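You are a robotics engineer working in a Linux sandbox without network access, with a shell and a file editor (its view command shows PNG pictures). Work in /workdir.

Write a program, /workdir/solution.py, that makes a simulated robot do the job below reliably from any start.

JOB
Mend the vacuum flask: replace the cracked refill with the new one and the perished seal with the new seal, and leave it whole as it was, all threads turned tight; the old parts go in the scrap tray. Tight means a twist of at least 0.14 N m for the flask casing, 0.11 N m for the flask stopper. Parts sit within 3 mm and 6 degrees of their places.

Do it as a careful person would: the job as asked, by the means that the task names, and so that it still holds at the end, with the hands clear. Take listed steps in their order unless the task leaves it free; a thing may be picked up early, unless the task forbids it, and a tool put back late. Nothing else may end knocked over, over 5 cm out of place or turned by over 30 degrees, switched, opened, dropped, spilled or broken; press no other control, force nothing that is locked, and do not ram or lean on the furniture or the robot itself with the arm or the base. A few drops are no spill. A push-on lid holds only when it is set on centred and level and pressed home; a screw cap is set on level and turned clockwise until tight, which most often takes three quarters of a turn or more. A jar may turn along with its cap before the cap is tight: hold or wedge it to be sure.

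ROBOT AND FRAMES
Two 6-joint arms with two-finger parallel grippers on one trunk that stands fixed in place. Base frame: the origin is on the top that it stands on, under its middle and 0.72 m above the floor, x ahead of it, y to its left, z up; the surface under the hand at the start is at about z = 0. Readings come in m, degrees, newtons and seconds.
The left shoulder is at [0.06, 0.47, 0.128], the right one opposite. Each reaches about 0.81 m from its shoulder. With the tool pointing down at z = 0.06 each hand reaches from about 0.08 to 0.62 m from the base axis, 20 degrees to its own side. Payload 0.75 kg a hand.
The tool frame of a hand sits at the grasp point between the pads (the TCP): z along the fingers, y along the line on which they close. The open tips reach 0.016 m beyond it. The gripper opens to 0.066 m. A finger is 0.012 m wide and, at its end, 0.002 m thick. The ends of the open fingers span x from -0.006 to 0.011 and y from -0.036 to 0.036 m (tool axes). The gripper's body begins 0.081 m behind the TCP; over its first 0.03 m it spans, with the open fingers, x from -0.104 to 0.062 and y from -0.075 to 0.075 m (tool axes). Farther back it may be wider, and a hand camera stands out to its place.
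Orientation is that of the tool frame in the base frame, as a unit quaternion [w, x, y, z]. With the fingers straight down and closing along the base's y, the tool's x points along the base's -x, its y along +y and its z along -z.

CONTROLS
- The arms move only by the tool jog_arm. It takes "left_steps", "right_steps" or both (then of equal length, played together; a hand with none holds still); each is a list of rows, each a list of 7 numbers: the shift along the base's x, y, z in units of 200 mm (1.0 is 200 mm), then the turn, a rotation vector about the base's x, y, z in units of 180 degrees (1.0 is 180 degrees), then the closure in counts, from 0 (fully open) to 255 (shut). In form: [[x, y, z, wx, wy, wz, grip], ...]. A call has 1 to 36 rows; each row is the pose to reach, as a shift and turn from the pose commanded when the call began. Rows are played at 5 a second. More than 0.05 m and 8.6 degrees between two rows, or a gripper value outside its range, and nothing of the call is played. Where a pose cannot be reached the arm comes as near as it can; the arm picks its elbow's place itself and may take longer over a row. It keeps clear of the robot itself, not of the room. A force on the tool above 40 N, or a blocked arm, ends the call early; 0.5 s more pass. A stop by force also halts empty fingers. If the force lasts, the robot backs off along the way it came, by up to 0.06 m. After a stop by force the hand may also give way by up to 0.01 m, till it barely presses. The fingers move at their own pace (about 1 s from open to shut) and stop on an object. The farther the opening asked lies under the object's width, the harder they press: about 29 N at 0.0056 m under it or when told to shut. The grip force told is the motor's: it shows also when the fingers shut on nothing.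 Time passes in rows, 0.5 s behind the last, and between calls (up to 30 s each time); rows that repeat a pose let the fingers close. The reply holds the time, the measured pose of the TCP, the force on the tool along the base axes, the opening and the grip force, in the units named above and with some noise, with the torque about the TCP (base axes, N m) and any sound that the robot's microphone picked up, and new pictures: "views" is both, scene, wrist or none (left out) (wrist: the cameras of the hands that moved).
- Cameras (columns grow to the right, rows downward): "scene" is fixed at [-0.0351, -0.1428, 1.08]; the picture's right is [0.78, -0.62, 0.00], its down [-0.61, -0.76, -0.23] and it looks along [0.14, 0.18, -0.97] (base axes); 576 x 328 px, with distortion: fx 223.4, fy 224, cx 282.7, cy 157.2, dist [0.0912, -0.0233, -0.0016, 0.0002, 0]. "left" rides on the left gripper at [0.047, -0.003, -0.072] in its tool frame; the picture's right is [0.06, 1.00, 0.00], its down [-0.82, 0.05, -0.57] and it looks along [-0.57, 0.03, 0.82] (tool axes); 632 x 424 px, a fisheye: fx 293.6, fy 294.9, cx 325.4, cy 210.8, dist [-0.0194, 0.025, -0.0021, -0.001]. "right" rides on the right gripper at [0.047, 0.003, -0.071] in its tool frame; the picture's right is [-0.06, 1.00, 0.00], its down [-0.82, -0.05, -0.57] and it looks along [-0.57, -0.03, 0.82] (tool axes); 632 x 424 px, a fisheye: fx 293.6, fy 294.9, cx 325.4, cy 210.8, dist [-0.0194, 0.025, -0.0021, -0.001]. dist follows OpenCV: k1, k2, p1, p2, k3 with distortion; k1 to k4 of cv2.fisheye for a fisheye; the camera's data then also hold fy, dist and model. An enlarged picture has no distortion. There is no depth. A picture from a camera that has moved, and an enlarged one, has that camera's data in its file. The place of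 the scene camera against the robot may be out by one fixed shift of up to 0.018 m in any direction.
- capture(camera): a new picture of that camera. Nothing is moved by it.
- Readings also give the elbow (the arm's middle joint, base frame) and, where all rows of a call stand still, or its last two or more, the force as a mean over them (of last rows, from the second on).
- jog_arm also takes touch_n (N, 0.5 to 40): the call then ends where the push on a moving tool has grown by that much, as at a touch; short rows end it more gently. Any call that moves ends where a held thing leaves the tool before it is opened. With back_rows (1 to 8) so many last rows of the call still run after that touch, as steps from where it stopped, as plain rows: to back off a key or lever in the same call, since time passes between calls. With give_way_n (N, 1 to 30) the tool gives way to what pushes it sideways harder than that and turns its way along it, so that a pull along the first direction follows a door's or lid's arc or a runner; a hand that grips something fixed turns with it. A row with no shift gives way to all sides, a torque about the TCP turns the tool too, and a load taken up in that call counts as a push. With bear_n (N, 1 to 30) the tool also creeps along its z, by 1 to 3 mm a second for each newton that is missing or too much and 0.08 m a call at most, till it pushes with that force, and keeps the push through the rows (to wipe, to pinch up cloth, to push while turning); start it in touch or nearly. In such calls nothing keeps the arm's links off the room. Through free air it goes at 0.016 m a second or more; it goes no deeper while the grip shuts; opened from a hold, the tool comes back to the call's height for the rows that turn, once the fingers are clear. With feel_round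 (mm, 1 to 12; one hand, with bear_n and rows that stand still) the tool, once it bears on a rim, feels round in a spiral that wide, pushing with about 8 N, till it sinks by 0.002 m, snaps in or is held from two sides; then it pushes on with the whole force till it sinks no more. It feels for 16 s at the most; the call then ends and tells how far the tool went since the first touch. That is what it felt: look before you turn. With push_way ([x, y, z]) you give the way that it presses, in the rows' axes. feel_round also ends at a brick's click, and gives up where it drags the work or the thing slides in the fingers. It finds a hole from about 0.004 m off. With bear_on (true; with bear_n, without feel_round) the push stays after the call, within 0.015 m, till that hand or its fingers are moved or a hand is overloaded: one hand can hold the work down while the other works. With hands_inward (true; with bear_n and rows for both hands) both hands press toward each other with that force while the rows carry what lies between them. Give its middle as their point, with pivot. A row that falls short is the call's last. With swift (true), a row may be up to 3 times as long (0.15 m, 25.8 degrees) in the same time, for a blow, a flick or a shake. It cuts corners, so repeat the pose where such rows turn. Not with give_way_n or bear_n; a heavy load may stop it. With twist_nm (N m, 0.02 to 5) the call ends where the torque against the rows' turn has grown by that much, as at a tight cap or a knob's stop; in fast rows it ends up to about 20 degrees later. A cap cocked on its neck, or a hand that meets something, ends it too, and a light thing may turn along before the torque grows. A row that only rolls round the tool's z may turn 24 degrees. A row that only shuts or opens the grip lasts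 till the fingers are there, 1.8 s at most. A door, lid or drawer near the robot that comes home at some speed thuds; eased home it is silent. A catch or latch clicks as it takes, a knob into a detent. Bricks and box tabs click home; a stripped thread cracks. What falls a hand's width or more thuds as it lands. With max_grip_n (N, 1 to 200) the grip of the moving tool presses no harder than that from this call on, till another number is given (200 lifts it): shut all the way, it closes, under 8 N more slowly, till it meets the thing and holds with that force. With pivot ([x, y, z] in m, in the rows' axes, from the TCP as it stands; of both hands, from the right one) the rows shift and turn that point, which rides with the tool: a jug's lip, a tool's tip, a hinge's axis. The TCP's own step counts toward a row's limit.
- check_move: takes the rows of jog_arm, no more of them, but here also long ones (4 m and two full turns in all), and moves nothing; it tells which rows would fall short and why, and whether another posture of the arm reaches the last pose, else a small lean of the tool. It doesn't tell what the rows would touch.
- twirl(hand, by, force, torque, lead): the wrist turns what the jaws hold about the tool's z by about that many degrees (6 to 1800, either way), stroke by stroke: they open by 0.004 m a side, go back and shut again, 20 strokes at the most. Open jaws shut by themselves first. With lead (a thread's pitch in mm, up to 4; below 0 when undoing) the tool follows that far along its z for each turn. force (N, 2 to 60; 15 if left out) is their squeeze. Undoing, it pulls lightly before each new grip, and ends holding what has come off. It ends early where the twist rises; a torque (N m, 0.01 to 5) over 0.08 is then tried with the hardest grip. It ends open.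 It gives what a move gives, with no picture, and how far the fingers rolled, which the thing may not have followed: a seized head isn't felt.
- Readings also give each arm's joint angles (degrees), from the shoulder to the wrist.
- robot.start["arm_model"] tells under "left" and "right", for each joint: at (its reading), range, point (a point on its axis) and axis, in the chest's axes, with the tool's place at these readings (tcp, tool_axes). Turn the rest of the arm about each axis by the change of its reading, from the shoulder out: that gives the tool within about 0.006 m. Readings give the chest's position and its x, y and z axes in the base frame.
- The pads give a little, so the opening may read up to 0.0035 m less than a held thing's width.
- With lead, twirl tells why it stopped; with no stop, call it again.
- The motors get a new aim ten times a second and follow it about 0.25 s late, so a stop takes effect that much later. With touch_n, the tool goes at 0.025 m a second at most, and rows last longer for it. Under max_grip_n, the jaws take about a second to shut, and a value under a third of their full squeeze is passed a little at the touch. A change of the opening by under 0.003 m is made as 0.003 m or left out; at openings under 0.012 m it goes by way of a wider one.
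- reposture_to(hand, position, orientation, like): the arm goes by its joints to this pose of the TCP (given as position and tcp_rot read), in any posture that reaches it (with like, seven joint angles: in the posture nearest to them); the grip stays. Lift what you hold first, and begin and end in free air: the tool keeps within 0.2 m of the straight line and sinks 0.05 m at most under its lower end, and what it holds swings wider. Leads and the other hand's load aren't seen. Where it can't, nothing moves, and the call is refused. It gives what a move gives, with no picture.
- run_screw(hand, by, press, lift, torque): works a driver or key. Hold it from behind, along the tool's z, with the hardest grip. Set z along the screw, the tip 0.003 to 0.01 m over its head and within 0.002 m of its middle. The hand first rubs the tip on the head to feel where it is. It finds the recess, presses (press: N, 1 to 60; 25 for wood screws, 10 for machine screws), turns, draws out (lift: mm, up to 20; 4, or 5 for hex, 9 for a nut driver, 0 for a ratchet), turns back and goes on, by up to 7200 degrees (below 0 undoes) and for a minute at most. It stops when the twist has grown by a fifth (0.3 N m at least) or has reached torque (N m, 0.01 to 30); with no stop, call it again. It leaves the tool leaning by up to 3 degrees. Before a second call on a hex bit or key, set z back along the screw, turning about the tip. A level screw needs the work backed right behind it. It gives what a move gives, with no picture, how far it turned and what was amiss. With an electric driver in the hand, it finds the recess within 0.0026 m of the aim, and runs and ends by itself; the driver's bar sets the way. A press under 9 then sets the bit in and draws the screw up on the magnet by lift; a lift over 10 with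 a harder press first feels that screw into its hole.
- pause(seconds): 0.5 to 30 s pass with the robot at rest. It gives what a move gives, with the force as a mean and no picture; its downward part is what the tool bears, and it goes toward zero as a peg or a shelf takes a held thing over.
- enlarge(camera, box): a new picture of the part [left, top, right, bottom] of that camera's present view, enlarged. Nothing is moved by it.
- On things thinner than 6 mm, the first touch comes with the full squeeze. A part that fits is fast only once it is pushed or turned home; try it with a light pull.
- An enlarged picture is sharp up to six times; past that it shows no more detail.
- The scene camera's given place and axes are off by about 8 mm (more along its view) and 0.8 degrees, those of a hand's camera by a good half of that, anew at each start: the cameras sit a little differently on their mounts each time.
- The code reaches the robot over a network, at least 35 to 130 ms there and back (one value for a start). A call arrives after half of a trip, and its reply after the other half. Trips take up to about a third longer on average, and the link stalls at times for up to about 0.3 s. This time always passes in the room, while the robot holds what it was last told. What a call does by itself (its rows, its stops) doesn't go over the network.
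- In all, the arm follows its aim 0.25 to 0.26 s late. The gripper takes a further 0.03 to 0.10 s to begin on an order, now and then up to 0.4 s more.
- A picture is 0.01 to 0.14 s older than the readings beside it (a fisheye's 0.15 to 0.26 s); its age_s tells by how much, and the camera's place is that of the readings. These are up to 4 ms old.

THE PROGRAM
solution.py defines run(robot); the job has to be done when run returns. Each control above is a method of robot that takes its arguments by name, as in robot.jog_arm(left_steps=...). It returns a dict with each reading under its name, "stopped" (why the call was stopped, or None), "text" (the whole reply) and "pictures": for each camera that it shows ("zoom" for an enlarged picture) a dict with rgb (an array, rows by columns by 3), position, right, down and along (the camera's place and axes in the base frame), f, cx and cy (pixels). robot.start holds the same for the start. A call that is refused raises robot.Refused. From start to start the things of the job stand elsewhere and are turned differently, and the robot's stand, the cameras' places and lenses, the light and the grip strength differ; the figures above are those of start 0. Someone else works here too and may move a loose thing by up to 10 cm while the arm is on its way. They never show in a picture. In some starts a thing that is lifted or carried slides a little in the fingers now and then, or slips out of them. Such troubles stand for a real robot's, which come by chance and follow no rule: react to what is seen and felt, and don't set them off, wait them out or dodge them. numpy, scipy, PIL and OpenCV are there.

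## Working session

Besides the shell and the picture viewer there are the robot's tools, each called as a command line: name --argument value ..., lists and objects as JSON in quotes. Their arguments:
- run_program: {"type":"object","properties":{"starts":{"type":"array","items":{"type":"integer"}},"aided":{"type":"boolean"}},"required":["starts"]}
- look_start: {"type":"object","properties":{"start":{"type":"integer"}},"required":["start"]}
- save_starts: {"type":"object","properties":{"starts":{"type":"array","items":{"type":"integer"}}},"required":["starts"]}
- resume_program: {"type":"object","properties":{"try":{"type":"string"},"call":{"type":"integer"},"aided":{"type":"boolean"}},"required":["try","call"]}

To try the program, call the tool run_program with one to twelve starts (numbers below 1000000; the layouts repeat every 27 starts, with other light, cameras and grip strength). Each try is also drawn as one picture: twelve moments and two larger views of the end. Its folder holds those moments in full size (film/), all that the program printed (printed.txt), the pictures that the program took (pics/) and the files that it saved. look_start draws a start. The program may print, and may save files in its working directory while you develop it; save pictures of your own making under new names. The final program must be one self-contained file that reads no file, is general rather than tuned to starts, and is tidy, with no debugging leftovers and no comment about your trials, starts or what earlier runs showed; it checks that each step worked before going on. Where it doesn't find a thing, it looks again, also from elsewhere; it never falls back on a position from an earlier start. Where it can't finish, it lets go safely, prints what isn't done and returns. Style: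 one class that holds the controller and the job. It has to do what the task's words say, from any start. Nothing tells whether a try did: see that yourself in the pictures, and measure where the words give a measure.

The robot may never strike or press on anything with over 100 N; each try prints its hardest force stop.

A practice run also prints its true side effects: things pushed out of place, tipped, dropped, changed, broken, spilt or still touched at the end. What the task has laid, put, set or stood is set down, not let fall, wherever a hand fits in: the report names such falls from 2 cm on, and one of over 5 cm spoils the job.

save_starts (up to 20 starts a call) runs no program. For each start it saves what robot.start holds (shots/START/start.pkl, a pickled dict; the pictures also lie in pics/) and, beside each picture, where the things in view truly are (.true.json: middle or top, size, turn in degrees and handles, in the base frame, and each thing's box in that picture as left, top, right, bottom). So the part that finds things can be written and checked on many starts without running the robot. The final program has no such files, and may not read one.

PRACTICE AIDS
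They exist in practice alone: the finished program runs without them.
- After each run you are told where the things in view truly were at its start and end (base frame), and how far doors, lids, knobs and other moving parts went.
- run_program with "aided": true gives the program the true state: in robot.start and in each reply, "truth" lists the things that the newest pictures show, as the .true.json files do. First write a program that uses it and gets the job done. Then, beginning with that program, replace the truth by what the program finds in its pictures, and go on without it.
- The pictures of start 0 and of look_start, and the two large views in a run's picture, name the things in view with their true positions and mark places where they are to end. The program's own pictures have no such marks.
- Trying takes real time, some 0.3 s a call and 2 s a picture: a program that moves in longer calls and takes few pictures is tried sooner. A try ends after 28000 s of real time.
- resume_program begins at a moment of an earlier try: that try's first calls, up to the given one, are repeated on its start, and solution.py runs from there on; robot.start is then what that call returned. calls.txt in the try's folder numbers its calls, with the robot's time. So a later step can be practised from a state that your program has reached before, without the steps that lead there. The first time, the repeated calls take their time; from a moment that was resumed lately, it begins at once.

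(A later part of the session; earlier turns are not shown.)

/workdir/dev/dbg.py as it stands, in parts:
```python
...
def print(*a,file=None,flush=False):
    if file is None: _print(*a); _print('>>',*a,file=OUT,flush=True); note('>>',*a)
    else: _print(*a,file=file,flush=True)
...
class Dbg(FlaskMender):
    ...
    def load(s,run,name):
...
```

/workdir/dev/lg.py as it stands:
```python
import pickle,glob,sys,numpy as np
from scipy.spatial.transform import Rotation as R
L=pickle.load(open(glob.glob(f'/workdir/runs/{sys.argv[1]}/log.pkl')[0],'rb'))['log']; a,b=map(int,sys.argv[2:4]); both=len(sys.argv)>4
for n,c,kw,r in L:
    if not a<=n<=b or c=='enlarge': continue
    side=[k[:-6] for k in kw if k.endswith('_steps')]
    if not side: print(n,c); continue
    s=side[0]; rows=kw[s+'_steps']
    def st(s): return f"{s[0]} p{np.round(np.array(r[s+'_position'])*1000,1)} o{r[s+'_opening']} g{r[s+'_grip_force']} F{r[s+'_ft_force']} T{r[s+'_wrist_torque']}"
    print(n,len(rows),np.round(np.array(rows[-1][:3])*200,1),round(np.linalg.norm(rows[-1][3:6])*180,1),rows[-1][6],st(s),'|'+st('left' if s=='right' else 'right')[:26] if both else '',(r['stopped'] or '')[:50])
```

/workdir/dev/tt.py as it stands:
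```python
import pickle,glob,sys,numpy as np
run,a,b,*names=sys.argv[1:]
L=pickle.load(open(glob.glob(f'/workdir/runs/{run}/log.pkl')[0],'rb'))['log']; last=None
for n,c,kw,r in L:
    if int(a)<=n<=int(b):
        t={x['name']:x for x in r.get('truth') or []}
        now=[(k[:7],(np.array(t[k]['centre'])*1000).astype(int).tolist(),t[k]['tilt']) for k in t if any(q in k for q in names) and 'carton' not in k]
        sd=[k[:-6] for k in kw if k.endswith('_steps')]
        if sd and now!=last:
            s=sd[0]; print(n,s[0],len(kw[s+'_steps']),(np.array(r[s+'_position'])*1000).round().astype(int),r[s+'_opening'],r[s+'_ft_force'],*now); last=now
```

View /tmp/a.png

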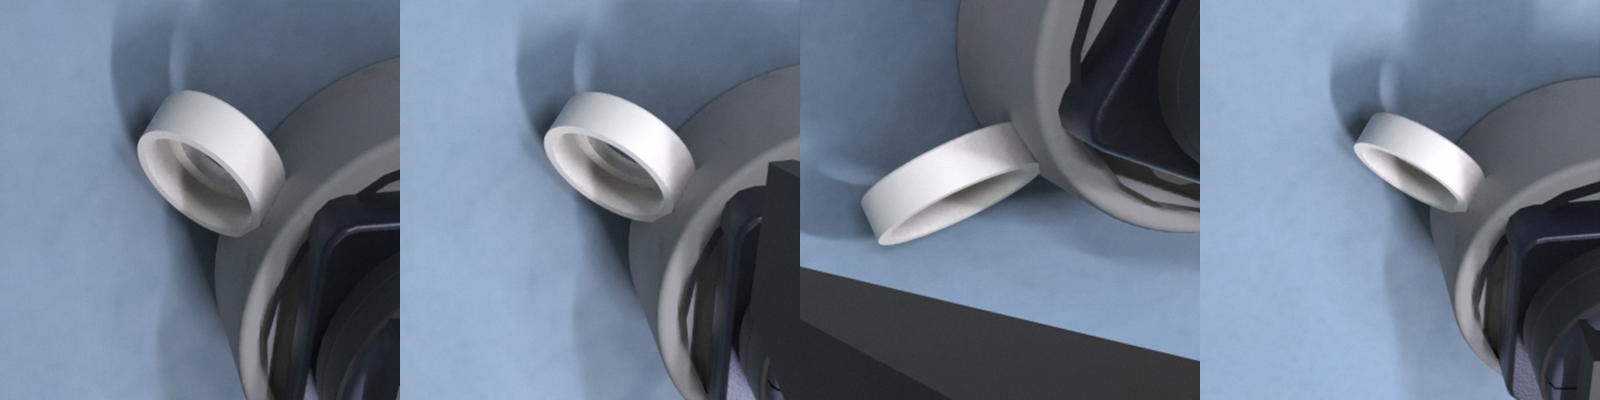

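```bash
cd /workdir; cp src_v10/c_geom.py src/c_geom.py; diff -r src src_v10 && dev/m.sh dev/full.py; cat dev/full.py; cat dev/o.sh
```

```text
def main(s):
    s.mend()
#!/bin/bash
# brief logs of a batch
cd /workdir; for d in runs/$1_start*; do echo "#### ${d##*/}"; grep -v "^>> The \(casing is tight\|flask is mended\)\|surprise" $d/out.txt | cut -c1-${2:-170}; done
```

run_program --starts '[444,445,446,447,448,449,450,451,452,453,454,455]' --aided true

```text
start 444: the program ran to its end; ended at 999 s after 798 calls; force stops 0; side effects: none; picture: runs/076_start444/film.png
truly, at the start (base frame, m): flask foot middle [0.184, 0.002, 0.018], turned -108.0 degrees; new refill middle [0.042, -0.175, 0.073], turned 62.0 degrees; new seal middle [0.091, 0.046, 0.006], turned -54.0 degrees; flask casing middle [0.184, 0.002, 0.103], turned -108.0 degrees; flask cup middle [0.184, 0.002, 0.179], turned -108.0 degrees; scrap tray top [0.095, 0.198, 0.004], turned -91.0 degrees; leaflet middle [0.375, 0.255, 0.133], turned -94.0 degrees; carton of flask cups middle [0.54, -0.5, 0.045], turned -85.0 degrees; scrap tray middle [0.095, 0.198, 0.015], turned -91.0 degrees; mug middle [0.55, -0.27, 0.048], turned 110.0 degrees
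truly, at the end (base frame, m): flask foot middle [0.195, -0.111, 0.018], turned -112.0 degrees; new refill middle [0.195, -0.11, 0.085], turned 68.0 degrees; new seal middle [0.195, -0.11, 0.155], turned 33.0 degrees; flask casing middle [0.195, -0.111, 0.103], turned -83.0 degrees; flask cup middle [0.195, -0.111, 0.179], turned -83.0 degrees; cracked refill middle [0.095, 0.219, 0.028], turned -86.0 degrees; perished seal middle [0.104, 0.161, 0.01], turned 169.0 degrees; scrap tray top [0.095, 0.198, 0.004], turned -91.0 degrees; leaflet middle [0.375, 0.255, 0.133], turned -94.0 degrees; scrap tray middle [0.095, 0.198, 0.015], turned -91.0 degrees; carton of flask cups middle [0.54, -0.5, 0.045], turned -85.0 degrees
The casing is tight at 0.52 N m.
The flask is mended.

start 445: the program ran to its end; ended at 1108 s after 831 calls; force stops 1, the hardest at 56 N; side effects: none; picture: runs/076_start445/film.png
truly, at the start (base frame, m): flask foot middle [0.0, -0.149, 0.018], turned -116.0 degrees; new refill middle [-0.084, -0.269, 0.073], turned 163.0 degrees; new seal middle [0.026, -0.296, 0.006], turned 175.0 degrees; flask casing middle [0.0, -0.149, 0.103], turned -116.0 degrees; flask cup middle [0.0, -0.149, 0.179], turned -116.0 degrees; scrap tray top [0.02, 0.174, 0.004], turned -90.0 degrees; mug middle [0.45, -0.37, 0.048], turned 110.0 degrees; carton of flask cups middle [0.44, -0.6, 0.045], turned -85.0 degrees; leaflet middle [0.315, 0.093, 0.133], turned -98.0 degrees
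truly, at the end (base frame, m): flask foot middle [0.189, -0.276, 0.018], turned -143.0 degrees; new refill middle [0.188, -0.275, 0.085], turned 150.0 degrees; new seal middle [0.188, -0.275, 0.155], turned 145.0 degrees; flask casing middle [0.189, -0.276, 0.103], turned -114.0 degrees; flask cup middle [0.189, -0.275, 0.179], turned -114.0 degrees; cracked refill middle [0.026, 0.165, 0.028], turned -90.0 degrees; perished seal middle [0.027, 0.215, 0.01], turned -120.0 degrees; scrap tray top [0.019, 0.174, 0.004], turned -89.0 degrees; mug middle [0.45, -0.37, 0.048], turned 110.0 degrees; carton of flask cups middle [0.44, -0.6, 0.045], turned -85.0 degrees; leaflet middle [0.315, 0.093, 0.133], turned -98.0 degrees
fit_new_refill: stopped in row 16 (left hand): the force on the tool passed its limit at 56 N (the readings are from after the stop); the commanded pose is now the measured one
Looking for the new seal.
The casing is tight at 0.45 N m.
The flask is mended.

start 446: the program ran to its end; ended at 1063 s after 843 calls; force stops 0; side effects: none; picture: runs/076_start446/film.png
truly, at the start (base frame, m): flask foot middle [0.117, -0.073, 0.018], turned 136.0 degrees; new refill middle [0.083, 0.262, 0.073], turned -173.0 degrees; new seal middle [0.157, 0.093, 0.006], turned -124.0 degrees; flask casing middle [0.117, -0.073, 0.103], turned 136.0 degrees; flask cup middle [0.117, -0.073, 0.179], turned 136.0 degrees; scrap tray top [-0.001, -0.239, 0.004], turned 102.0 degrees
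truly, at the end (base frame, m): flask foot middle [0.177, 0.207, 0.018], turned 151.0 degrees; new refill middle [0.177, 0.207, 0.085], turned -157.0 degrees; new seal middle [0.177, 0.207, 0.155], turned 157.0 degrees; flask casing middle [0.177, 0.207, 0.103], turned -162.0 degrees; flask cup middle [0.177, 0.207, 0.179], turned -162.0 degrees; cracked refill middle [-0.003, -0.223, 0.028], turned 102.0 degrees; perished seal middle [0.009, -0.284, 0.01], turned 113.0 degrees; scrap tray top [-0.001, -0.239, 0.004], turned 102.0 degrees; scrap tray middle [-0.001, -0.239, 0.015], turned 102.0 degrees
The casing is tight at 0.46 N m.
The flask is mended.

start 447: the program ran to its end; ended at 479 s after 342 calls; force stops 0; side effects: vac cup is still touched; picture: runs/076_start447/film.png
truly, at the start (base frame, m): flask foot middle [0.122, 0.013, 0.018], turned -50.0 degrees; new refill middle [0.24, -0.399, 0.073], turned -93.0 degrees; new seal middle [0.002, -0.289, 0.006], turned -177.0 degrees; flask casing middle [0.122, 0.013, 0.103], turned -50.0 degrees; flask cup middle [0.122, 0.013, 0.179], turned -50.0 degrees; scrap tray top [0.078, 0.221, 0.004], turned -92.0 degrees; mug middle [0.55, -0.37, 0.048], turned 110.0 degrees; carton of flask cups middle [0.54, -0.6, 0.045], turned -85.0 degrees; leaflet middle [0.454, 0.192, 0.133], turned -82.0 degrees; scrap tray middle [0.078, 0.221, 0.015], turned -92.0 degrees
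truly, at the end (base frame, m): flask foot middle [0.188, -0.083, 0.018], turned -65.0 degrees; new refill middle [0.24, -0.399, 0.073], turned -93.0 degrees; new seal middle [0.002, -0.289, 0.006], turned -177.0 degrees; flask casing middle [0.188, -0.083, 0.109], turned -101.0 degrees; flask stopper middle [0.188, -0.083, 0.188], turned -101.0 degrees; flask cup middle [0.204, -0.201, 0.121], turned -174.0 degrees; scrap tray top [0.078, 0.221, 0.004], turned -92.0 degrees; mug middle [0.55, -0.37, 0.048], turned 110.0 degrees; leaflet middle [0.454, 0.192, 0.133], turned -82.0 degrees; scrap tray middle [0.078, 0.221, 0.015], turned -92.0 degrees
park_casing: the casing didn't meet the table
park_casing: the casing didn't meet the table
park_casing: the casing didn't meet the table
park_casing: the casing didn't meet the table
set_loads_down: the casing didn't meet the table

start 448: the program ran to its end; ended at 969 s after 787 calls; force stops 0; side effects: none; picture: runs/076_start448/film.png
truly, at the start (base frame, m): flask foot middle [0.167, 0.01, 0.018], turned -32.0 degrees; new refill middle [0.149, -0.287, 0.073], turned 69.0 degrees; new seal middle [0.011, -0.101, 0.006], turned 132.0 degrees; flask casing middle [0.167, 0.01, 0.103], turned -32.0 degrees; flask cup middle [0.167, 0.01, 0.179], turned -32.0 degrees; scrap tray top [0.14, 0.177, 0.004], turned -99.0 degrees; leaflet middle [0.396, 0.365, 0.133], turned -86.0 degrees; scrap tray middle [0.14, 0.177, 0.015], turned -99.0 degrees; carton of flask cups middle [0.54, -0.5, 0.045], turned -85.0 degrees; mug middle [0.55, -0.27, 0.048], turned 110.0 degrees
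truly, at the end (base frame, m): flask foot middle [0.191, -0.125, 0.018], turned -42.0 degrees; new refill middle [0.192, -0.125, 0.085], turned 106.0 degrees; new seal middle [0.192, -0.125, 0.155], turned 93.0 degrees; flask casing middle [0.191, -0.125, 0.103], turned -7.0 degrees; flask cup middle [0.191, -0.125, 0.179], turned -7.0 degrees; cracked refill middle [0.147, 0.202, 0.028], turned -98.0 degrees; perished seal middle [0.138, 0.149, 0.01], turned 14.0 degrees; scrap tray top [0.14, 0.176, 0.004], turned -99.0 degrees; leaflet middle [0.396, 0.365, 0.133], turned -86.0 degrees; scrap tray middle [0.14, 0.176, 0.015], turned -99.0 degrees; carton of flask cups middle [0.54, -0.5, 0.045], turned -85.0 degrees
The casing is tight at 0.55 N m.
The flask is mended.

start 449: the program ran to its end; ended at 205 s after 140 calls; force stops 0; side effects: vac cup is still touched; picture: runs/076_start449/film.png
truly, at the start (base frame, m): flask foot middle [0.053, -0.114, 0.018], turned -67.0 degrees; new refill middle [0.018, -0.256, 0.073], turned 46.0 degrees; new seal middle [0.31, -0.213, 0.006], turned -158.0 degrees; flask casing middle [0.053, -0.114, 0.103], turned -67.0 degrees; flask cup middle [0.053, -0.114, 0.179], turned -67.0 degrees; scrap tray top [0.12, 0.199, 0.004], turned -121.0 degrees; leaflet middle [0.443, 0.186, 0.133], turned -98.0 degrees; mug middle [0.55, -0.27, 0.048], turned 110.0 degrees; carton of flask cups middle [0.54, -0.5, 0.045], turned -85.0 degrees
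truly, at the end (base frame, m): flask foot middle [0.22, -0.108, 0.052], turned -86.0 degrees; new refill middle [0.018, -0.256, 0.073], turned 46.0 degrees; new seal middle [0.31, -0.213, 0.006], turned -158.0 degrees; flask casing middle [0.229, -0.094, 0.136], turned -86.0 degrees; flask cup middle [0.237, -0.082, 0.21], turned -86.0 degrees; scrap tray top [0.12, 0.199, 0.004], turned -121.0 degrees; leaflet middle [0.443, 0.186, 0.133], turned -98.0 degrees; scrap tray middle [0.12, 0.199, 0.015], turned -121.0 degrees; mug middle [0.55, -0.27, 0.048], turned 110.0 degrees
grip_flask: the flask didn't meet the table
grip_flask: the flask didn't meet the table
grip_flask: the flask didn't meet the table
grip_flask: the flask didn't meet the table
set_loads_down: the flask didn't meet the table

start 450: the program ran to its end; ended at 1152 s after 875 calls; force stops 0; side effects: none; picture: runs/076_start450/film.png
truly, at the start (base frame, m): flask foot middle [0.024, 0.216, 0.018], turned 137.0 degrees; new refill middle [0.132, 0.21, 0.073], turned 118.0 degrees; new seal middle [0.19, 0.381, 0.006], turned -68.0 degrees; flask casing middle [0.024, 0.216, 0.103], turned 137.0 degrees; flask cup middle [0.024, 0.216, 0.179], turned 137.0 degrees; scrap tray top [0.114, -0.222, 0.004], turned 101.0 degrees; scrap tray middle [0.114, -0.222, 0.015], turned 101.0 degrees
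truly, at the end (base frame, m): flask foot middle [0.199, 0.119, 0.018], turned 168.0 degrees; new refill middle [0.199, 0.119, 0.085], turned 97.0 degrees; flask casing middle [0.199, 0.119, 0.103], turned -169.0 degrees; flask stopper middle [0.199, 0.119, 0.182], turned -169.0 degrees; flask cup middle [0.199, 0.119, 0.179], turned -169.0 degrees; cracked refill middle [0.111, -0.189, 0.028], turned -88.0 degrees; perished seal middle [0.114, -0.251, 0.01], turned -145.0 degrees; scrap tray middle [0.114, -0.221, 0.015], turned 101.0 degrees
unscrew_casing: the casing is no longer in its place
Looking for the perished seal.
The casing is tight at 0.37 N m.
The flask is mended.

start 451: the program ran to its end; ended at 1030 s after 829 calls; force stops 0; side effects: none; picture: runs/076_start451/film.png
truly, at the start (base frame, m): flask foot middle [0.118, -0.031, 0.018], turned -107.0 degrees; new refill middle [0.212, -0.064, 0.073], turned 64.0 degrees; new seal middle [0.059, -0.116, 0.006], turned -112.0 degrees; flask casing middle [0.118, -0.031, 0.103], turned -107.0 degrees; flask cup middle [0.118, -0.031, 0.179], turned -107.0 degrees; scrap tray top [0.076, 0.212, 0.004], turned -87.0 degrees; leaflet middle [0.435, 0.118, 0.133], turned -80.0 degrees; carton of flask cups middle [0.54, -0.5, 0.045], turned -85.0 degrees; scrap tray middle [0.076, 0.212, 0.015], turned -87.0 degrees; mug middle [0.55, -0.27, 0.048], turned 110.0 degrees
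truly, at the end (base frame, m): flask foot middle [0.244, -0.174, 0.018], turned -140.0 degrees; new refill middle [0.244, -0.174, 0.085], turned 85.0 degrees; new seal middle [0.244, -0.174, 0.155], turned -179.0 degrees; flask casing middle [0.244, -0.174, 0.103], turned -105.0 degrees; flask cup middle [0.244, -0.174, 0.179], turned -105.0 degrees; cracked refill middle [0.08, 0.231, 0.027], turned -87.0 degrees; perished seal middle [0.087, 0.179, 0.01], turned -146.0 degrees; scrap tray top [0.076, 0.213, 0.004], turned -87.0 degrees; scrap tray middle [0.076, 0.213, 0.015], turned -87.0 degrees; leaflet middle [0.435, 0.118, 0.133], turned -80.0 degrees
The casing is tight at 0.46 N m.
The flask is mended.

start 452: the program ran to its end; ended at 1037 s after 771 calls; force stops 0; side effects: none; picture: runs/076_start452/film.png
truly, at the start (base frame, m): flask foot middle [0.1, 0.137, 0.018], turned 79.0 degrees; new refill middle [0.016, 0.228, 0.073], turned -55.0 degrees; new seal middle [0.208, 0.229, 0.006], turned 34.0 degrees; flask casing middle [0.1, 0.137, 0.103], turned 79.0 degrees; flask cup middle [0.1, 0.137, 0.179], turned 79.0 degrees; scrap tray top [0.019, -0.228, 0.004], turned 51.0 degrees
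truly, at the end (base frame, m): flask foot middle [0.101, 0.138, 0.018], turned 71.0 degrees; new seal middle [0.101, 0.138, 0.155], turned 33.0 degrees; flask casing middle [0.101, 0.138, 0.103], turned 79.0 degrees; flask cup middle [0.101, 0.138, 0.179], turned 79.0 degrees; cracked refill middle [0.027, -0.227, 0.028], turned -129.0 degrees; perished seal middle [-0.009, -0.268, 0.01], turned 89.0 degrees; scrap tray top [0.019, -0.227, 0.004], turned 51.0 degrees; scrap tray middle [0.019, -0.227, 0.015], turned 51.0 degrees
Looking for the perished seal.
The casing is tight at 0.53 N m.
The flask is mended.

start 453: the program ran to its end; ended at 1004 s after 792 calls; force stops 0; side effects: none; picture: runs/076_start453/film.png
truly, at the start (base frame, m): flask foot middle [0.251, 0.34, 0.018], turned 60.0 degrees; new refill middle [0.01, 0.286, 0.073], turned 22.0 degrees; new seal middle [0.127, 0.203, 0.006], turned 133.0 degrees; flask casing middle [0.251, 0.34, 0.103], turned 60.0 degrees; flask cup middle [0.251, 0.34, 0.179], turned 60.0 degrees; scrap tray top [0.078, -0.233, 0.004], turned 86.0 degrees
truly, at the end (base frame, m): flask foot middle [0.221, 0.135, 0.018], turned 33.0 degrees; new refill middle [0.221, 0.135, 0.085], turned 20.0 degrees; new seal middle [0.221, 0.135, 0.155], turned -95.0 degrees; flask casing middle [0.221, 0.135, 0.103], turned 66.0 degrees; flask cup middle [0.221, 0.135, 0.179], turned 66.0 degrees; cracked refill middle [0.075, -0.252, 0.028], turned -96.0 degrees; perished seal middle [0.078, -0.194, 0.01], turned 154.0 degrees; scrap tray top [0.077, -0.232, 0.004], turned 86.0 degrees; scrap tray middle [0.077, -0.232, 0.015], turned 86.0 degrees
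Looking for the perished seal.
The casing is tight at 0.32 N m.
The flask is mended.

start 454: the program ran to its end; ended at 1022 s after 864 calls; force stops 0; side effects: none; picture: runs/076_start454/film.png
truly, at the start (base frame, m): flask foot middle [0.184, 0.281, 0.018], turned 117.0 degrees; new refill middle [0.153, 0.139, 0.073], turned 79.0 degrees; new seal middle [0.25, -0.018, 0.006], turned 161.0 degrees; flask casing middle [0.184, 0.281, 0.103], turned 117.0 degrees; flask cup middle [0.184, 0.281, 0.179], turned 117.0 degrees; scrap tray top [0.134, -0.206, 0.004], turned 54.0 degrees; scrap tray middle [0.134, -0.206, 0.015], turned 54.0 degrees
truly, at the end (base frame, m): flask foot middle [0.247, 0.251, 0.018], turned 123.0 degrees; new refill middle [0.247, 0.251, 0.085], turned 33.0 degrees; new seal middle [0.248, 0.251, 0.155], turned 85.0 degrees; flask casing middle [0.248, 0.251, 0.103], turned 153.0 degrees; flask cup middle [0.248, 0.251, 0.179], turned 153.0 degrees; cracked refill middle [0.143, -0.184, 0.028], turned 54.0 degrees; perished seal middle [0.11, -0.229, 0.01], turned -57.0 degrees; scrap tray top [0.135, -0.206, 0.004], turned 54.0 degrees; scrap tray middle [0.135, -0.206, 0.015], turned 54.0 degrees
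scrap_old_refill: the right hand doesn't get to its aim
The casing is tight at 0.37 N m.
The flask is mended.

start 455: the program ran to its end; ended at 980 s after 729 calls; force stops 0; side effects: none; picture: runs/076_start455/film.png
truly, at the start (base frame, m): flask foot middle [0.197, 0.159, 0.018], turned 57.0 degrees; new refill middle [0.141, 0.359, 0.073], turned -89.0 degrees; new seal middle [0.207, 0.437, 0.006], turned -174.0 degrees; flask casing middle [0.197, 0.159, 0.103], turned 57.0 degrees; flask cup middle [0.197, 0.159, 0.179], turned 57.0 degrees; scrap tray top [0.123, -0.169, 0.004], turned 86.0 degrees
truly, at the end (base frame, m): flask foot middle [0.199, 0.162, 0.018], turned 56.0 degrees; new refill middle [0.199, 0.162, 0.085], turned 41.0 degrees; new seal middle [0.199, 0.162, 0.155], turned 133.0 degrees; flask casing middle [0.199, 0.162, 0.103], turned 168.0 degrees; flask cup middle [0.198, 0.162, 0.179], turned 168.0 degrees; cracked refill middle [0.12, -0.194, 0.028], turned 84.0 degrees; perished seal middle [0.125, -0.142, 0.01], turned -139.0 degrees; scrap tray top [0.123, -0.169, 0.004], turned 86.0 degrees; scrap tray middle [0.123, -0.169, 0.015], turned 86.0 degrees
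The casing is tight at 0.43 N m.
The flask is mended.
```

```bash
cd /workdir; dev/o.sh 076 170 | grep -v "stage new refill\|travel ended off\|REFUSED\|^| look" | head -120
```

```text
#### 076_start444
#### 076_start445
   [289] route right gap 2 to [ 114.9 -335.3  130.2]
   [478] route left gap 2 to [ 149.7 -205.2   48. ]
   !! [479] jog_arm ['stopped in row 16 (left hand): the force on the tool passed its limit at 56 N (the readings are from after the']
>> fit_new_refill: stopped in row 16 (left hand): the force on the tool passed its limit at 56 N (the readings are from after the stop); the commanded pose is now the mea
   [479] at play < follow < travel < travel < take_from_side < take_hold < fetch < fit_new_refill
   [489] route left gap 2 to [ 149.7 -205.2   48. ]
   ~~ [558] new seal moved [0.029, -0.291, 0.006] [0.07, -0.225, 0.006] tilt 0
   [559] fit r NEW_SEAL 0.00 off [-0.   1.   0.1] tilt [ 0.  -0.1]
   [559] fit r NEW_SEAL 0.00 off [10.8 12.6  2.8] tilt [-1.  -0.5]
>> Looking for the new seal.
   [569] route right gap -2 to [  48.9 -216.1   43.4]
   [572] route right gap -3 to [  50.1 -214.4   43.4]
   [587] route right gap 2 to [ -17.6 -206.8   32. ]
#### 076_start446
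#### 076_start447
   !! [237] jog_arm ['heard: pop']
   [245] slid? CASING best 0.56 0.49 1.04 off [ -4.    5.8 -69.1] swing 2
   [250] slid? CASING best 0.56 0.56 1.07 off [ 22.1  39.3 -54.2] swing 15
>> park_casing: the casing didn't meet the table
   [263] at set_down < put_aside < park_casing
   [269] slid? CASING best 0.48 0.48 0.91 off [14.5 24.1  5.1] swing 14
>> park_casing: the casing didn't meet the table
   [281] at set_down < put_aside < park_casing
   [287] slid? CASING best 0.57 0.57 1.09 off [ 21.2  39.3 -54.8] swing 15
>> park_casing: the casing didn't meet the table
   [299] at set_down < put_aside < park_casing
   [305] slid? CASING best 0.57 0.57 1.09 off [ 21.1  39.4 -54.6] swing 15
>> park_casing: the casing didn't meet the table
   [317] at set_down < put_aside < park_casing
   [330] slid? CASING best 0.45 0.45 0.86 off [ 19.6  37.2 -43.9] swing 15
>> set_loads_down: the casing didn't meet the table
   [342] at set_down < put_aside < set_loads_down
#### 076_start448
   [382] slid? REFILL best 0.85 0.77 1.47 off [  0.3   0.5 -16.8] swing 2
#### 076_start449
   [61] slid? FLASK best 0.79 0.48 1.26 off [  7.4  25.9 -70.3] swing 7
>> grip_flask: the flask didn't meet the table
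   [61] at set_down < arrange < grip_flask
>> grip_flask: the flask didn't meet the table
   [82] at set_down < put_aside < arrange < grip_flask
   [90] slid? FLASK best 0.80 0.51 1.30 off [-3.9  2.3 -3.3] swing 1
>> grip_flask: the flask didn't meet the table
   [98] at set_down < put_aside < arrange < grip_flask
   [106] slid? FLASK best 0.83 0.57 1.39 off [-3.7  2.2  4.7] swing 1
>> grip_flask: the flask didn't meet the table
   [119] at set_down < put_aside < arrange < grip_flask
>> set_loads_down: the flask didn't meet the table
   [140] at set_down < put_aside < set_loads_down
#### 076_start450
   [121] fit l CASING 0.59 off [0.2 2.2 1.8] tilt [0.1 0.2]
   [121] fit l CASING 0.57 off [0.2 1.8 1.4] tilt [ 0.4 -0.2]
>> unscrew_casing: the casing is no longer in its place
   [121] at reach_round < swing_back < stroke < unscrew_casing
   [145] middle 0.60 off [1.3 5.8] base z 28.5 tilt [ 0.2 -0.1] hand [-1.3 -3.6 -1.1]
   [167] middle 0.54 off [0.6 2.5] base z 26.1 tilt [-2.4  2.3] hand [-1.9  0.9  3.1]
   [179] middle 0.48 off [2.6 3.3] base z 27.3 tilt [-0.6  0. ] hand [-0.8 -2.9  2. ]
   [193] middle 0.64 off [1.  6.4] base z 31.1 tilt [0.7 0.8] hand [-2.7 -3.2  2.5]
   [270] middle 0.51 off [1.1 6.9] base z 20.6 tilt [0.2 0.9] hand [-1.9 -0.2  4.8]
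   [291] slid? CASING best 0.82 0.82 1.55 off [-3.7  3.7  0.3] swing 1
   ~~ [461] perished seal moved [0.197, 0.04, 0.006] [0.223, -0.014, 0.006] tilt 0
   [462] fit r OLD_SEAL 0.00 off [-2.9  4.8 -1.1] tilt [ 0.1 -0. ]
   [462] fit r OLD_SEAL 0.00 off [ 37.  -17.3  -1. ] tilt [-2.7  2.1]
>> Looking for the perished seal.
   !! [611] jog_arm ["left hand out of reach, approached as far as the arm can: row 1 (row 1: the arm would meet the robot's body; s"]
   !! [612] jog_arm ["left hand out of reach, approached as far as the arm can: row 1 (row 1: the arm would meet the robot's body; s"]
   !! [613] jog_arm ["left hand out of reach, approached as far as the arm can: row 1 (row 1: the arm would meet the robot's body; s"]
   !! [614] jog_arm ["left hand out of reach, approached as far as the arm can: row 1 (row 1: the arm would meet the robot's body; s"]
   !! [615] jog_arm ["left hand out of reach, approached as far as the arm can: row 1 (row 1: the arm would meet the robot's body; s"]
   !! [616] jog_arm ["left hand out of reach, approached as far as the arm can: row 1 (row 1: the arm would meet the robot's body; s"]
   [720] load r sees CASING 0.67 0.48 off [-1.1  3.2 -0.6] tilt [ 0.6 -1.3] was [ 0.1 -0. ]
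   [751] middle 0.00 off [0. 0.] base z 27.0 tilt [0. 0.] hand [-1.8 -3.8  5.6]
#### 076_start451
#### 076_start452
   [114] middle 0.61 off [1.8 3.7] base z 27.4 tilt [-0.9  2.4] hand [-0.8  0.7  0.4]
   [139] middle 0.59 off [1.1 4.1] base z 28.9 tilt [-1.   2.3] hand [-1.5  1.   2. ]
   [180] middle 0.60 off [3.3 1. ] base z 30.6 tilt [-0.9  2.8] hand [-0.6  1.4  1.1]
   ~~ [371] perished seal moved [0.135, 0.07, 0.006] [0.079, 0.034, 0.006] tilt 0
   [372] fit r OLD_SEAL 0.01 off [-0.3 -2.6 -2.2] tilt [0.5 0.2]
   [372] fit r OLD_SEAL 0.05 off [-1.8 -6.2  2. ] tilt [-0.2  1. ]
>> Looking for the perished seal.
   peak perished seal [-65. 215.   0.] 0.05
   [392] route right gap 3 to [65.5 47.4 42. ]
   [395] route right gap 1 to [66.7 48.8 42. ]
   [411] route right gap 2 to [ -25.5 -255.2   59.7]
#### 076_start453
   ~~ [385] perished seal moved [0.071, 0.15, 0.006] [0.059, 0.199, 0.006] tilt 0
   [387] fit r OLD_SEAL 0.06 off [3.9 6.3 3.7] tilt [-0.6 -0.5]
   [387] fit r OLD_SEAL 0.28 off [-13.1  32.4   6.3] tilt [ 4.4 -3.4]
>> Looking for the perished seal.
   peak perished seal [272.5 275.    0. ] 0.07
   peak perished seal [260.  187.5   0. ] 0.05
#### 076_start454
>> scrap_old_refill: the right hand doesn't get to its aim
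   [431] at travel < travel < lower_in_tray < <genexpr> < lay_in_tray < scrap_old_refill
#### 076_start455
   !! [192] jog_arm ['heard: pop']
   !! [195] jog_arm ['heard: snap']
   [474] route left gap 3 to [216.4 448.1  42. ]
   !! [479] jog_arm ["left hand out of reach, approached as far as the arm can: row 1 (row 1: the arm would meet the robot's body; s"]
```

```bash
cd /workdir; grep -n "\[2[0-4][0-9]\]\|\[19[0-9]\]" runs/076_start447/more.txt | cut -c1-200 | tail -32; python3 dev/lg.py 076_start447 228 246 | cut -c1-200; python3 dev/tt.py 076_start447 225 246 flask | cut -c1-160 | tail -20
```

```text
48:   [196] casing edge 28.0
49:   [199] middle 0.95 off [-0.5 -2.2] base z 28.1 tilt [-0.3  0.1] hand [2.3 0.2 4.9]
50:   [204] casing edge 28.5
51:   [207] casing edge 28.4
52:   [211] middle 0.90 off [ 1.6 -1.9] base z 28.6 tilt [-0.1 -0.1] hand [-0.3 -0.8  1.6]
53:   [216] casing edge 29.3
54:   [219] casing edge 29.1
55:   [226] middle 0.96 off [ 2.7 -1.3] base z 29.6 tilt [-0.   0.4] hand [ 1.1 -2.5  2.7]
56:   [231] casing edge 29.6
57:   [234] casing edge 42.4
64:   !! [237] jog_arm ['heard: pop']
65:   [243] load r sees CASING 0.40 0.32 off [-2.2  5.9  1.4] tilt [ 0.6 -1.2] was [-0.1  0.2]
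66:   [245] slid? CASING best 0.56 0.49 1.04 off [ -4.    5.8 -69.1] swing 2
67:   [248] load r sees CASING 0.19 0.18 off [4.2 2.7 3.2] tilt [-2.1 -0.8] was [-1.1 -0.1]
228 1 [ 1.5 -0.6 -1.4] 1.6 0 r p[190.5 -82.7 150.7] o0.0659 g0.1 F[2.3, 6.2, 0.8] T[-0.15, -0.01, -0.01]  
229 14 [0. 0. 0.] 70.0 255 r p[190.6 -84.1 152.4] o0.0609 g32.9 F[-1.7, -3.0, -0.3] T[0.25, -0.25, -0.06]  
230 pause
232 5 [ 0.  0. 20.] 0.0 255 r p[189.9 -83.6 166.4] o0.0611 g33.2 F[-2.0, -1.2, -5.0] T[0.11, -0.05, -0.01]  
233 pause
235 3 [-1.6 -0.1 19.4] 2.4 255 r p[188.8 -84.3 170.9] o0.0611 g33.3 F[0.5, 2.8, -16.5] T[0.29, 0.03, -0.05]  
236 6 [ 0.2  0.6 34.8] 2.4 255 r p[191.3 -84.  190.6] o0.0611 g33.3 F[-0.4, 0.4, -26.8] T[0.08, 0.06, -0.01]  
237 6 [-3.6  0.9 34.9] 2.7 255 r p[185.5 -80.1 256.7] o0.0601 g33.2 F[0.3, 0.6, -1.3] T[-0.09, 0.13, 0.01]  
238 3 [  6.4  -2.8 -16.9] 5.6 255 r p[190.1 -83.9 246.6] o0.0601 g32.5 F[-2.7, -5.3, -3.4] T[0.14, -0.05, 0.0]  
239 3 [-3.7  1.4 18.4] 0.7 255 r p[188.7 -84.  264.6] o0.0601 g32.5 F[-2.0, -5.7, -3.0] T[0.18, 0.01, 0.03]  
240 4 [-0.6  1.1 20.2] 0.3 255 r p[189.  -81.4 285.3] o0.0601 g32.5 F[-2.1, -5.9, -4.3] T[0.13, -0.06, -0.03]  
241 3 [-1.3 -1.2 19.3] 0.3 255 r p[188.8 -82.3 304.2] o0.0601 g33.3 F[-2.6, -5.7, -4.7] T[0.15, -0.08, 0.01]  
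242 pause
244 pause
245 capture
246 20 [  13.6 -121.9 -160.7] 77.0 255 r p[ 201.7 -202.   151.6] o0.0601 g33.2 F[-0.3, 1.2, 2.5] T[-0.14, 0.02, 0.02]  
227 r 11 [191 -83 151] 0.0659 [0.5, 0.7, -1.5] ('flask f', [191, -82, 18], 0) ('flask c', [191, -81, 108], 0) ('flask c', [191, -81, 184], 0)
229 r 14 [191 -84 152] 0.0609 [-1.7, -3.0, -0.3] ('flask f', [188, -83, 19], 2) ('flask c', [190, -82, 109], 2) ('flask c', [193, -82, 185], 2)
232 r 5 [190 -84 166] 0.0611 [-2.0, -1.2, -5.0] ('flask f', [188, -85, 32], 2) ('flask c', [190, -83, 123], 2) ('flask c', [192, -81, 199], 2)
235 r 3 [189 -84 171] 0.0611 [0.5, 2.8, -16.5] ('flask f', [187, -86, 37], 2) ('flask c', [189, -83, 127], 2) ('flask c', [191, -81, 203], 2)
236 r 6 [191 -84 191] 0.0611 [-0.4, 0.4, -26.8] ('flask f', [192, -92, 56], 4) ('flask c', [192, -85, 146], 4) ('flask c', [193, -79, 222], 4)
237 r 6 [186 -80 257] 0.0601 [0.3, 0.6, -1.3] ('flask f', [189, -82, 28], 2) ('flask c', [191, -79, 119], 2) ('flask c', [186, -77, 269], 2)
238 r 3 [190 -84 247] 0.0601 [-2.7, -5.3, -3.4] ('flask f', [189, -82, 28], 2) ('flask c', [191, -79, 118], 2) ('flask c', [191, -80, 259], 4)
239 r 3 [189 -84 265] 0.0601 [-2.0, -5.7, -3.0] ('flask f', [189, -82, 28], 2) ('flask c', [190, -79, 118], 2) ('flask c', [190, -80, 277], 5)
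240 r 4 [189 -81 285] 0.0601 [-2.1, -5.9, -4.3] ('flask f', [189, -82, 28], 2) ('flask c', [190, -79, 118], 2) ('flask c', [190, -78, 297], 5)
241 r 3 [189 -82 304] 0.0601 [-2.6, -5.7, -4.7] ('flask f', [189, -82, 28], 2) ('flask c', [190, -79, 118], 2) ('flask c', [190, -78, 316], 5)
246 r 20 [ 202 -202  152] 0.0601 [-0.3, 1.2, 2.5] ('flask f', [189, -82, 28], 2) ('flask c', [190, -79, 118], 2) ('flask s', [191, -76, 197], 2) ('flask c', [20
```

```bash
cd /workdir; grep -n "\[1[7-9][0-9]\]\|\[2[0-2][0-9]\]" runs/076_start455/more.txt | cut -c1-200 | head -24; python3 dev/lg.py 076_start455 186 200 | cut -c1-200; grep -c "heard: pop" runs/0[5-7]*/out.txt | grep -v ":0"
```

```text
50:   [170] casing edge 28.8
51:   [174] middle 0.85 off [1.3 2.2] base z 29.1 tilt [ 0.2 -0.1] hand [-2.4  1.   1.5]
52:   [179] casing edge 29.8
53:   [182] casing edge 29.5
54:   [186] middle 0.92 off [1.8 2.4] base z 30.0 tilt [ 0.1 -0. ] hand [-1.   0.5  3.7]
55:   [191] casing edge 32.3
56:   !! [192] jog_arm ['heard: pop']
57:   [194] casing edge 33.5
58:   !! [195] jog_arm ['heard: snap']
59:   [198] middle 0.94 off [-0.4  2.2] base z 30.4 tilt [ 0.  -0.1] hand [ 0.9 -0.1  6.9]
60:   [202] casing edge 30.3
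61:   [205] casing edge 38.5
70:   [215] load l sees CASING 0.97 0.92 off [ 0.3 -0.3  0.6] tilt [ 0.  -0.5] was [-0.1 -0.1]
71:   [218] load l sees CASING 0.94 0.93 off [ 0.2 -0.   0. ] tilt [-0.   0.3] was [0.1 0.3]
187 11 [0.6 0.5 0.8] 69.3 0 l p[199.8 161.  152.2] o0.066 g0.0 F[0.7, -1.5, -1.5] T[-0.08, -0.06, 0.01]  
188 1 [-0.4 -0.5 -0.4] 1.3 0 l p[200.8 160.8 152.3] o0.066 g0.0 F[0.7, -4.1, 0.6] T[0.05, 0.13, 0.0]  
189 14 [0. 0. 0.] 70.0 255 l p[198.3 161.7 155.2] o0.0609 g33.5 F[-2.7, 2.3, -3.5] T[-0.26, -0.03, -0.01]  
190 pause
192 5 [ 0.  0. 20.] 0.0 255 l p[198.  161.4 169.4] o0.0612 g32.7 F[-0.7, 1.8, -2.4] T[-0.1, -0.05, -0.02]  
193 pause
195 5 [  0.   0. -20.] 0.0 255 l p[200.1 158.2 167.5] o0.0612 g32.9 F[-0.9, 1.9, 17.8] T[0.25, 0.25, 0.0]  
196 2 [0. 0. 0.] 0.0 0 l p[199.6 160.2 158.9] o0.066 g0.0 F[0.4, -0.7, 1.5] T[0.07, 0.05, -0.01]  
197 pause
199 11 [-1.2  0.5 -6.9] 69.7 0 l p[198.9 160.9 151.9] o0.066 g0.1 F[0.0, 0.4, 0.3] T[0.09, 0.0, 0.02]  
200 14 [0. 0. 0.] 70.0 255 l p[198.9 160.7 151.7] o0.0609 g32.6 F[1.1, 0.6, 5.5] T[0.03, -0.07, -0.02]  
runs/076_start447/out.txt:1
runs/076_start455/out.txt:1
```

```bash
cd /workdir; cat > dev/x31.py <<'E'
import pickle,sys,numpy as np
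run,a,b=sys.argv[1],int(sys.argv[2]),int(sys.argv[3])
L=pickle.load(open(f'/workdir/runs/{run}/log.pkl','rb'))['log']
for n,c,kw,r in L:
    if a<=n<=b:
        T={t['name']:t for t in r.get('truth') or []}
        print(n,c[:5],*(f"{h[0]} z{r[h+'_position'][2]*1000:.0f} F{r[h+'_ft_force'][2]:.0f} o{r[h+'_opening']*1000:.1f}" for h in ('left','right') if h+'_position' in r),'|',*(f"{k.split()[0][0]}{k.split()[1][:4]} {t['centre'][2]*1000:.0f} y{t['yaw']:.0f}" for k,t in T.items() if k.startswith(('flask','crack','peri'))))
E
python3 dev/x31.py 076_start447 200 238; echo; python3 dev/x31.py 076_start455 176 207; python3 -c "
import cv2,glob,numpy as np
print(sorted(glob.glob('/workdir/runs/076_start447/pics/23*')))"
```

```text
200 jog_a l z22 F6 o60.7 r z151 F2 o65.9 | ffoot 18 y-62 fcasi 107 y43 fcup 183 y43
201 jog_a l z22 F6 o60.7 r z150 F1 o65.9 | ffoot 18 y-62 fcasi 107 y43 fcup 183 y43
202 jog_a l z22 F7 o60.7 r z151 F-1 o61.1 | ffoot 18 y-62 fcasi 108 y113 fcup 183 y113
203 pause l z22 F6 o60.7 r z151 F0 o61.1 | ffoot 18 y-62 fcasi 108 y113 fcup 183 y113
204 enlar | ffoot 18 y-62 fcasi 108 y113 fcup 183 y113
205 jog_a l z30 F13 o60.7 r z160 F-17 o61.1 | ffoot 26 y-62 fcasi 116 y113 fcup 192 y113
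206 pause l z30 F11 o60.7 r z160 F-16 o61.1 | ffoot 27 y-62 fcasi 116 y113 fcup 192 y113
207 enlar | ffoot 27 y-62 fcasi 116 y113 fcup 192 y113
208 jog_a l z22 F3 o60.7 r z152 F1 o61.1 | ffoot 18 y-62 fcasi 108 y113 fcup 183 y113
209 jog_a l z22 F5 o60.7 r z151 F2 o65.9 | ffoot 18 y-62 fcasi 107 y113 fcup 183 y113
210 pause l z22 F6 o60.7 r z151 F1 o65.9 | ffoot 18 y-62 fcasi 107 y113 fcup 183 y113
211 enlar | ffoot 18 y-62 fcasi 107 y113 fcup 183 y113
212 jog_a l z22 F7 o60.7 r z149 F-2 o65.9 | ffoot 18 y-62 fcasi 107 y113 fcup 183 y113
213 jog_a l z22 F6 o60.7 r z149 F1 o65.9 | ffoot 18 y-62 fcasi 107 y113 fcup 183 y113
214 jog_a l z22 F6 o60.7 r z151 F0 o61.1 | ffoot 19 y-62 fcasi 109 y-178 fcup 184 y-178
215 pause l z22 F5 o60.7 r z151 F1 o61.1 | ffoot 19 y-62 fcasi 109 y-178 fcup 184 y-178
216 enlar | ffoot 19 y-62 fcasi 109 y-178 fcup 184 y-178
217 jog_a l z32 F12 o60.7 r z161 F-19 o61.3 | ffoot 28 y-62 fcasi 118 y-178 fcup 194 y-178
218 pause l z32 F11 o60.7 r z162 F-17 o61.3 | ffoot 29 y-62 fcasi 118 y-178 fcup 194 y-178
219 enlar | ffoot 29 y-62 fcasi 118 y-178 fcup 194 y-178
220 jog_a l z24 F4 o60.7 r z153 F-3 o61.3 | ffoot 20 y-62 fcasi 110 y-178 fcup 186 y-178
221 jog_a l z22 F5 o60.7 r z152 F0 o65.9 | ffoot 18 y-62 fcasi 108 y-178 fcup 184 y-178
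222 jog_a l z22 F2 o60.7 r z152 F1 o65.9 | ffoot 18 y-63 fcasi 108 y-178 fcup 184 y-178
223 jog_a l z22 F3 o60.7 r z152 F1 o65.9 | ffoot 18 y-62 fcasi 108 y-178 fcup 184 y-178
224 jog_a l z22 F4 o60.7 r z152 F1 o65.9 | ffoot 18 y-62 fcasi 108 y-178 fcup 184 y-178
225 pause l z22 F4 o60.7 r z152 F-0 o65.9 | ffoot 18 y-62 fcasi 108 y-178 fcup 184 y-178
226 enlar | ffoot 18 y-62 fcasi 108 y-178 fcup 184 y-178
227 jog_a l z22 F5 o60.7 r z151 F-2 o65.9 | ffoot 18 y-63 fcasi 108 y-178 fcup 184 y-178
228 jog_a l z22 F4 o60.7 r z151 F1 o65.9 | ffoot 18 y-63 fcasi 108 y-178 fcup 184 y-178
229 jog_a l z22 F4 o60.7 r z152 F-0 o60.9 | ffoot 19 y-62 fcasi 109 y-108 fcup 185 y-108
230 pause l z22 F4 o60.7 r z152 F-0 o60.9 | ffoot 19 y-62 fcasi 109 y-108 fcup 185 y-108
231 enlar | ffoot 19 y-62 fcasi 109 y-108 fcup 185 y-108
232 jog_a l z22 F3 o60.5 r z166 F-5 o61.1 | ffoot 32 y-63 fcasi 123 y-108 fcup 199 y-108
233 pause l z22 F5 o60.5 r z166 F-9 o61.1 | ffoot 33 y-63 fcasi 123 y-108 fcup 199 y-108
234 enlar | ffoot 33 y-63 fcasi 123 y-108 fcup 199 y-108
235 jog_a l z26 F9 o60.5 r z171 F-16 o61.1 | ffoot 37 y-63 fcasi 127 y-108 fcup 203 y-108
236 jog_a l z45 F19 o60.5 r z191 F-27 o61.1 | ffoot 56 y-63 fcasi 146 y-108 fcup 222 y-108
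237 jog_a l z18 F-0 o60.5 r z257 F-1 o60.1 | ffoot 28 y-63 fcasi 119 y-99 fcup 269 y-98
238 jog_a l z17 F1 o60.5 r z247 F-3 o60.1 | ffoot 28 y-63 fcasi 118 y-99 fcup 259 y-98

176 jog_a l z153 F0 o66.0 r z25 F4 o60.9 | ffoot 18 y57 fcasi 108 y-40 fcup 184 y-40
177 jog_a l z154 F-0 o61.2 r z25 F6 o60.9 | ffoot 19 y58 fcasi 109 y30 fcup 185 y30
178 pause l z154 F-0 o61.2 r z25 F5 o60.9 | ffoot 19 y58 fcasi 109 y30 fcup 185 y30
179 enlar | ffoot 19 y58 fcasi 109 y30 fcup 185 y30
180 jog_a l z164 F-17 o61.2 r z35 F12 o60.9 | ffoot 28 y58 fcasi 119 y30 fcup 195 y30
181 pause l z164 F-16 o61.2 r z35 F10 o60.9 | ffoot 29 y58 fcasi 119 y30 fcup 195 y30
182 enlar | ffoot 29 y58 fcasi 119 y30 fcup 195 y30
183 jog_a l z156 F-2 o61.2 r z26 F2 o60.9 | ffoot 20 y58 fcasi 110 y30 fcup 186 y30
184 jog_a l z156 F0 o66.0 r z25 F5 o60.9 | ffoot 18 y57 fcasi 109 y30 fcup 185 y30
185 pause l z156 F1 o66.0 r z25 F5 o60.9 | ffoot 18 y57 fcasi 109 y30 fcup 185 y30
186 enlar | ffoot 18 y57 fcasi 109 y30 fstop 188 y30 fcup 185 y30
187 jog_a l z152 F-2 o66.0 r z25 F5 o60.9 | ffoot 18 y57 fcasi 109 y30 fstop 188 y30 fcup 185 y30
188 jog_a l z152 F1 o66.0 r z25 F6 o60.9 | ffoot 18 y57 fcasi 109 y30 fstop 188 y30 fcup 185 y30
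189 jog_a l z155 F-4 o60.9 r z25 F5 o60.9 | ffoot 18 y57 fcasi 111 y100 fstop 191 y100 fcup 187 y100
190 pause l z155 F-2 o60.9 r z25 F5 o60.9 | ffoot 18 y57 fcasi 111 y100 fstop 191 y100 fcup 187 y100
191 enlar | ffoot 18 y57 fcasi 111 y100 fcup 187 y100
192 jog_a l z169 F-2 o61.2 r z25 F1 o60.9 | ffoot 18 y58 fcasi 111 y99 fcup 187 y99
193 pause l z171 F-3 o61.2 r z25 F5 o60.9 | ffoot 18 y57 fcasi 112 y99 fcup 188 y99
194 enlar | ffoot 18 y57 fcasi 112 y99 fcup 188 y99
195 jog_a l z168 F18 o61.2 r z24 F5 o60.9 | ffoot 18 y57 fcasi 109 y99 fcup 185 y99
196 jog_a l z159 F2 o66.0 r z25 F4 o60.9 | ffoot 18 y57 fcasi 109 y99 fcup 185 y100
197 pause l z159 F1 o66.0 r z25 F5 o60.9 | ffoot 18 y57 fcasi 109 y99 fcup 185 y100
198 enlar | ffoot 18 y57 fcasi 109 y99 fstop 188 y99 fcup 185 y100
199 jog_a l z152 F0 o66.0 r z25 F5 o60.9 | ffoot 18 y57 fcasi 109 y99 fstop 188 y99 fcup 185 y99
200 jog_a l z152 F6 o60.9 r z24 F6 o60.9 | ffoot 18 y57 fcasi 109 y169 fstop 188 y169 fcup 185 y169
201 pause l z152 F5 o60.9 r z24 F5 o60.9 | ffoot 18 y57 fcasi 109 y169 fstop 188 y169 fcup 185 y169
202 enlar | ffoot 18 y57 fcasi 109 y169 fcup 185 y169
203 jog_a l z161 F-3 o60.9 r z25 F6 o60.9 | ffoot 18 y57 fcasi 118 y169 fcup 194 y170
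204 pause l z162 F-3 o60.9 r z25 F5 o60.9 | ffoot 18 y57 fcasi 119 y169 fcup 195 y170
205 enlar | ffoot 18 y57 fcasi 119 y169 fcup 195 y170 crefi 84 y57
206 jog_a l z179 F-4 o60.9 r z25 F5 o60.9 | ffoot 18 y57 fcasi 136 y169 fcup 212 y170 crefi 84 y57
207 jog_a l z199 F-3 o60.9 r z25 F5 o60.9 | ffoot 18 y57 fcasi 156 y169 fcup 232 y170 crefi 84 y57
['/workdir/runs/076_start447/pics/230_zoom.json', '/workdir/runs/076_start447/pics/230_zoom.png', '/workdir/runs/076_start447/pics/235_zoom.json', '/workdir/runs/076_start447/pics/235_zoom.png', '/workdir/runs/076_start447/pics/238_zoom.json', '/workdir/runs/076_start447/pics/238_zoom.png']
```

```bash
cd /workdir; python3 -c "
import cv2,glob,numpy as np
fs=['076_start447/pics/230_zoom','076_start447/pics/235_zoom']
print(sorted(glob.glob('runs/076_start455/pics/[12][09]*png')))
"; grep -n "casing edge" runs/076_start444/more.txt | tail -12 | head -8; ls runs/076_start447/pics | tail -30 | grep png | tr '\n' ' '; grep -n "enlarge" runs/076_start447/calls.txt | sed -n '38,50p' | cut -c1-100
```

```text
['runs/076_start455/pics/107_zoom.png', 'runs/076_start455/pics/195_zoom.png', 'runs/076_start455/pics/198_zoom.png', 'runs/076_start455/pics/202_zoom.png', 'runs/076_start455/pics/208_zoom.png', 'runs/076_start455/pics/294_zoom.png']
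52:   [219] casing edge 27.4
54:   [228] casing edge 27.9
56:   [239] casing edge 28.2
58:   [250] casing edge 28.7
59:   [253] casing edge 28.4
61:   [264] casing edge 29.5
62:   [267] casing edge 28.8
64:   [280] casing edge 30.0
259_zoom.png 264_zoom.png 267_zoom.png 277_zoom.png 279_right.png 283_zoom.png 285_right.png 303_zoom.png 305_right.png 322_zoom.png 324_right.png 341_zoom.png 343_right.png 367_zoom.png 369_right.png 267:267 384.9 s enlarge
285:285 407.2 s enlarge
303:303 428.4 s enlarge
328:328 463.7 s enlarge
```

```bash
cd /workdir; python3 -c "
import cv2,glob,numpy as np
fs=['076_start447/pics/230_zoom','076_start447/pics/235_zoom','076_start447/pics/238_zoom','076_start455/pics/195_zoom','076_start455/pics/198_zoom','076_start455/pics/208_zoom']
ims=[cv2.resize(cv2.imread('runs/'+f+'.png'),(420,420)) for f in fs]
cv2.imwrite('/tmp/a.png',np.vstack([np.hstack(ims[:3]),np.hstack(ims[3:])]))
"
```

```text
(no output)
```

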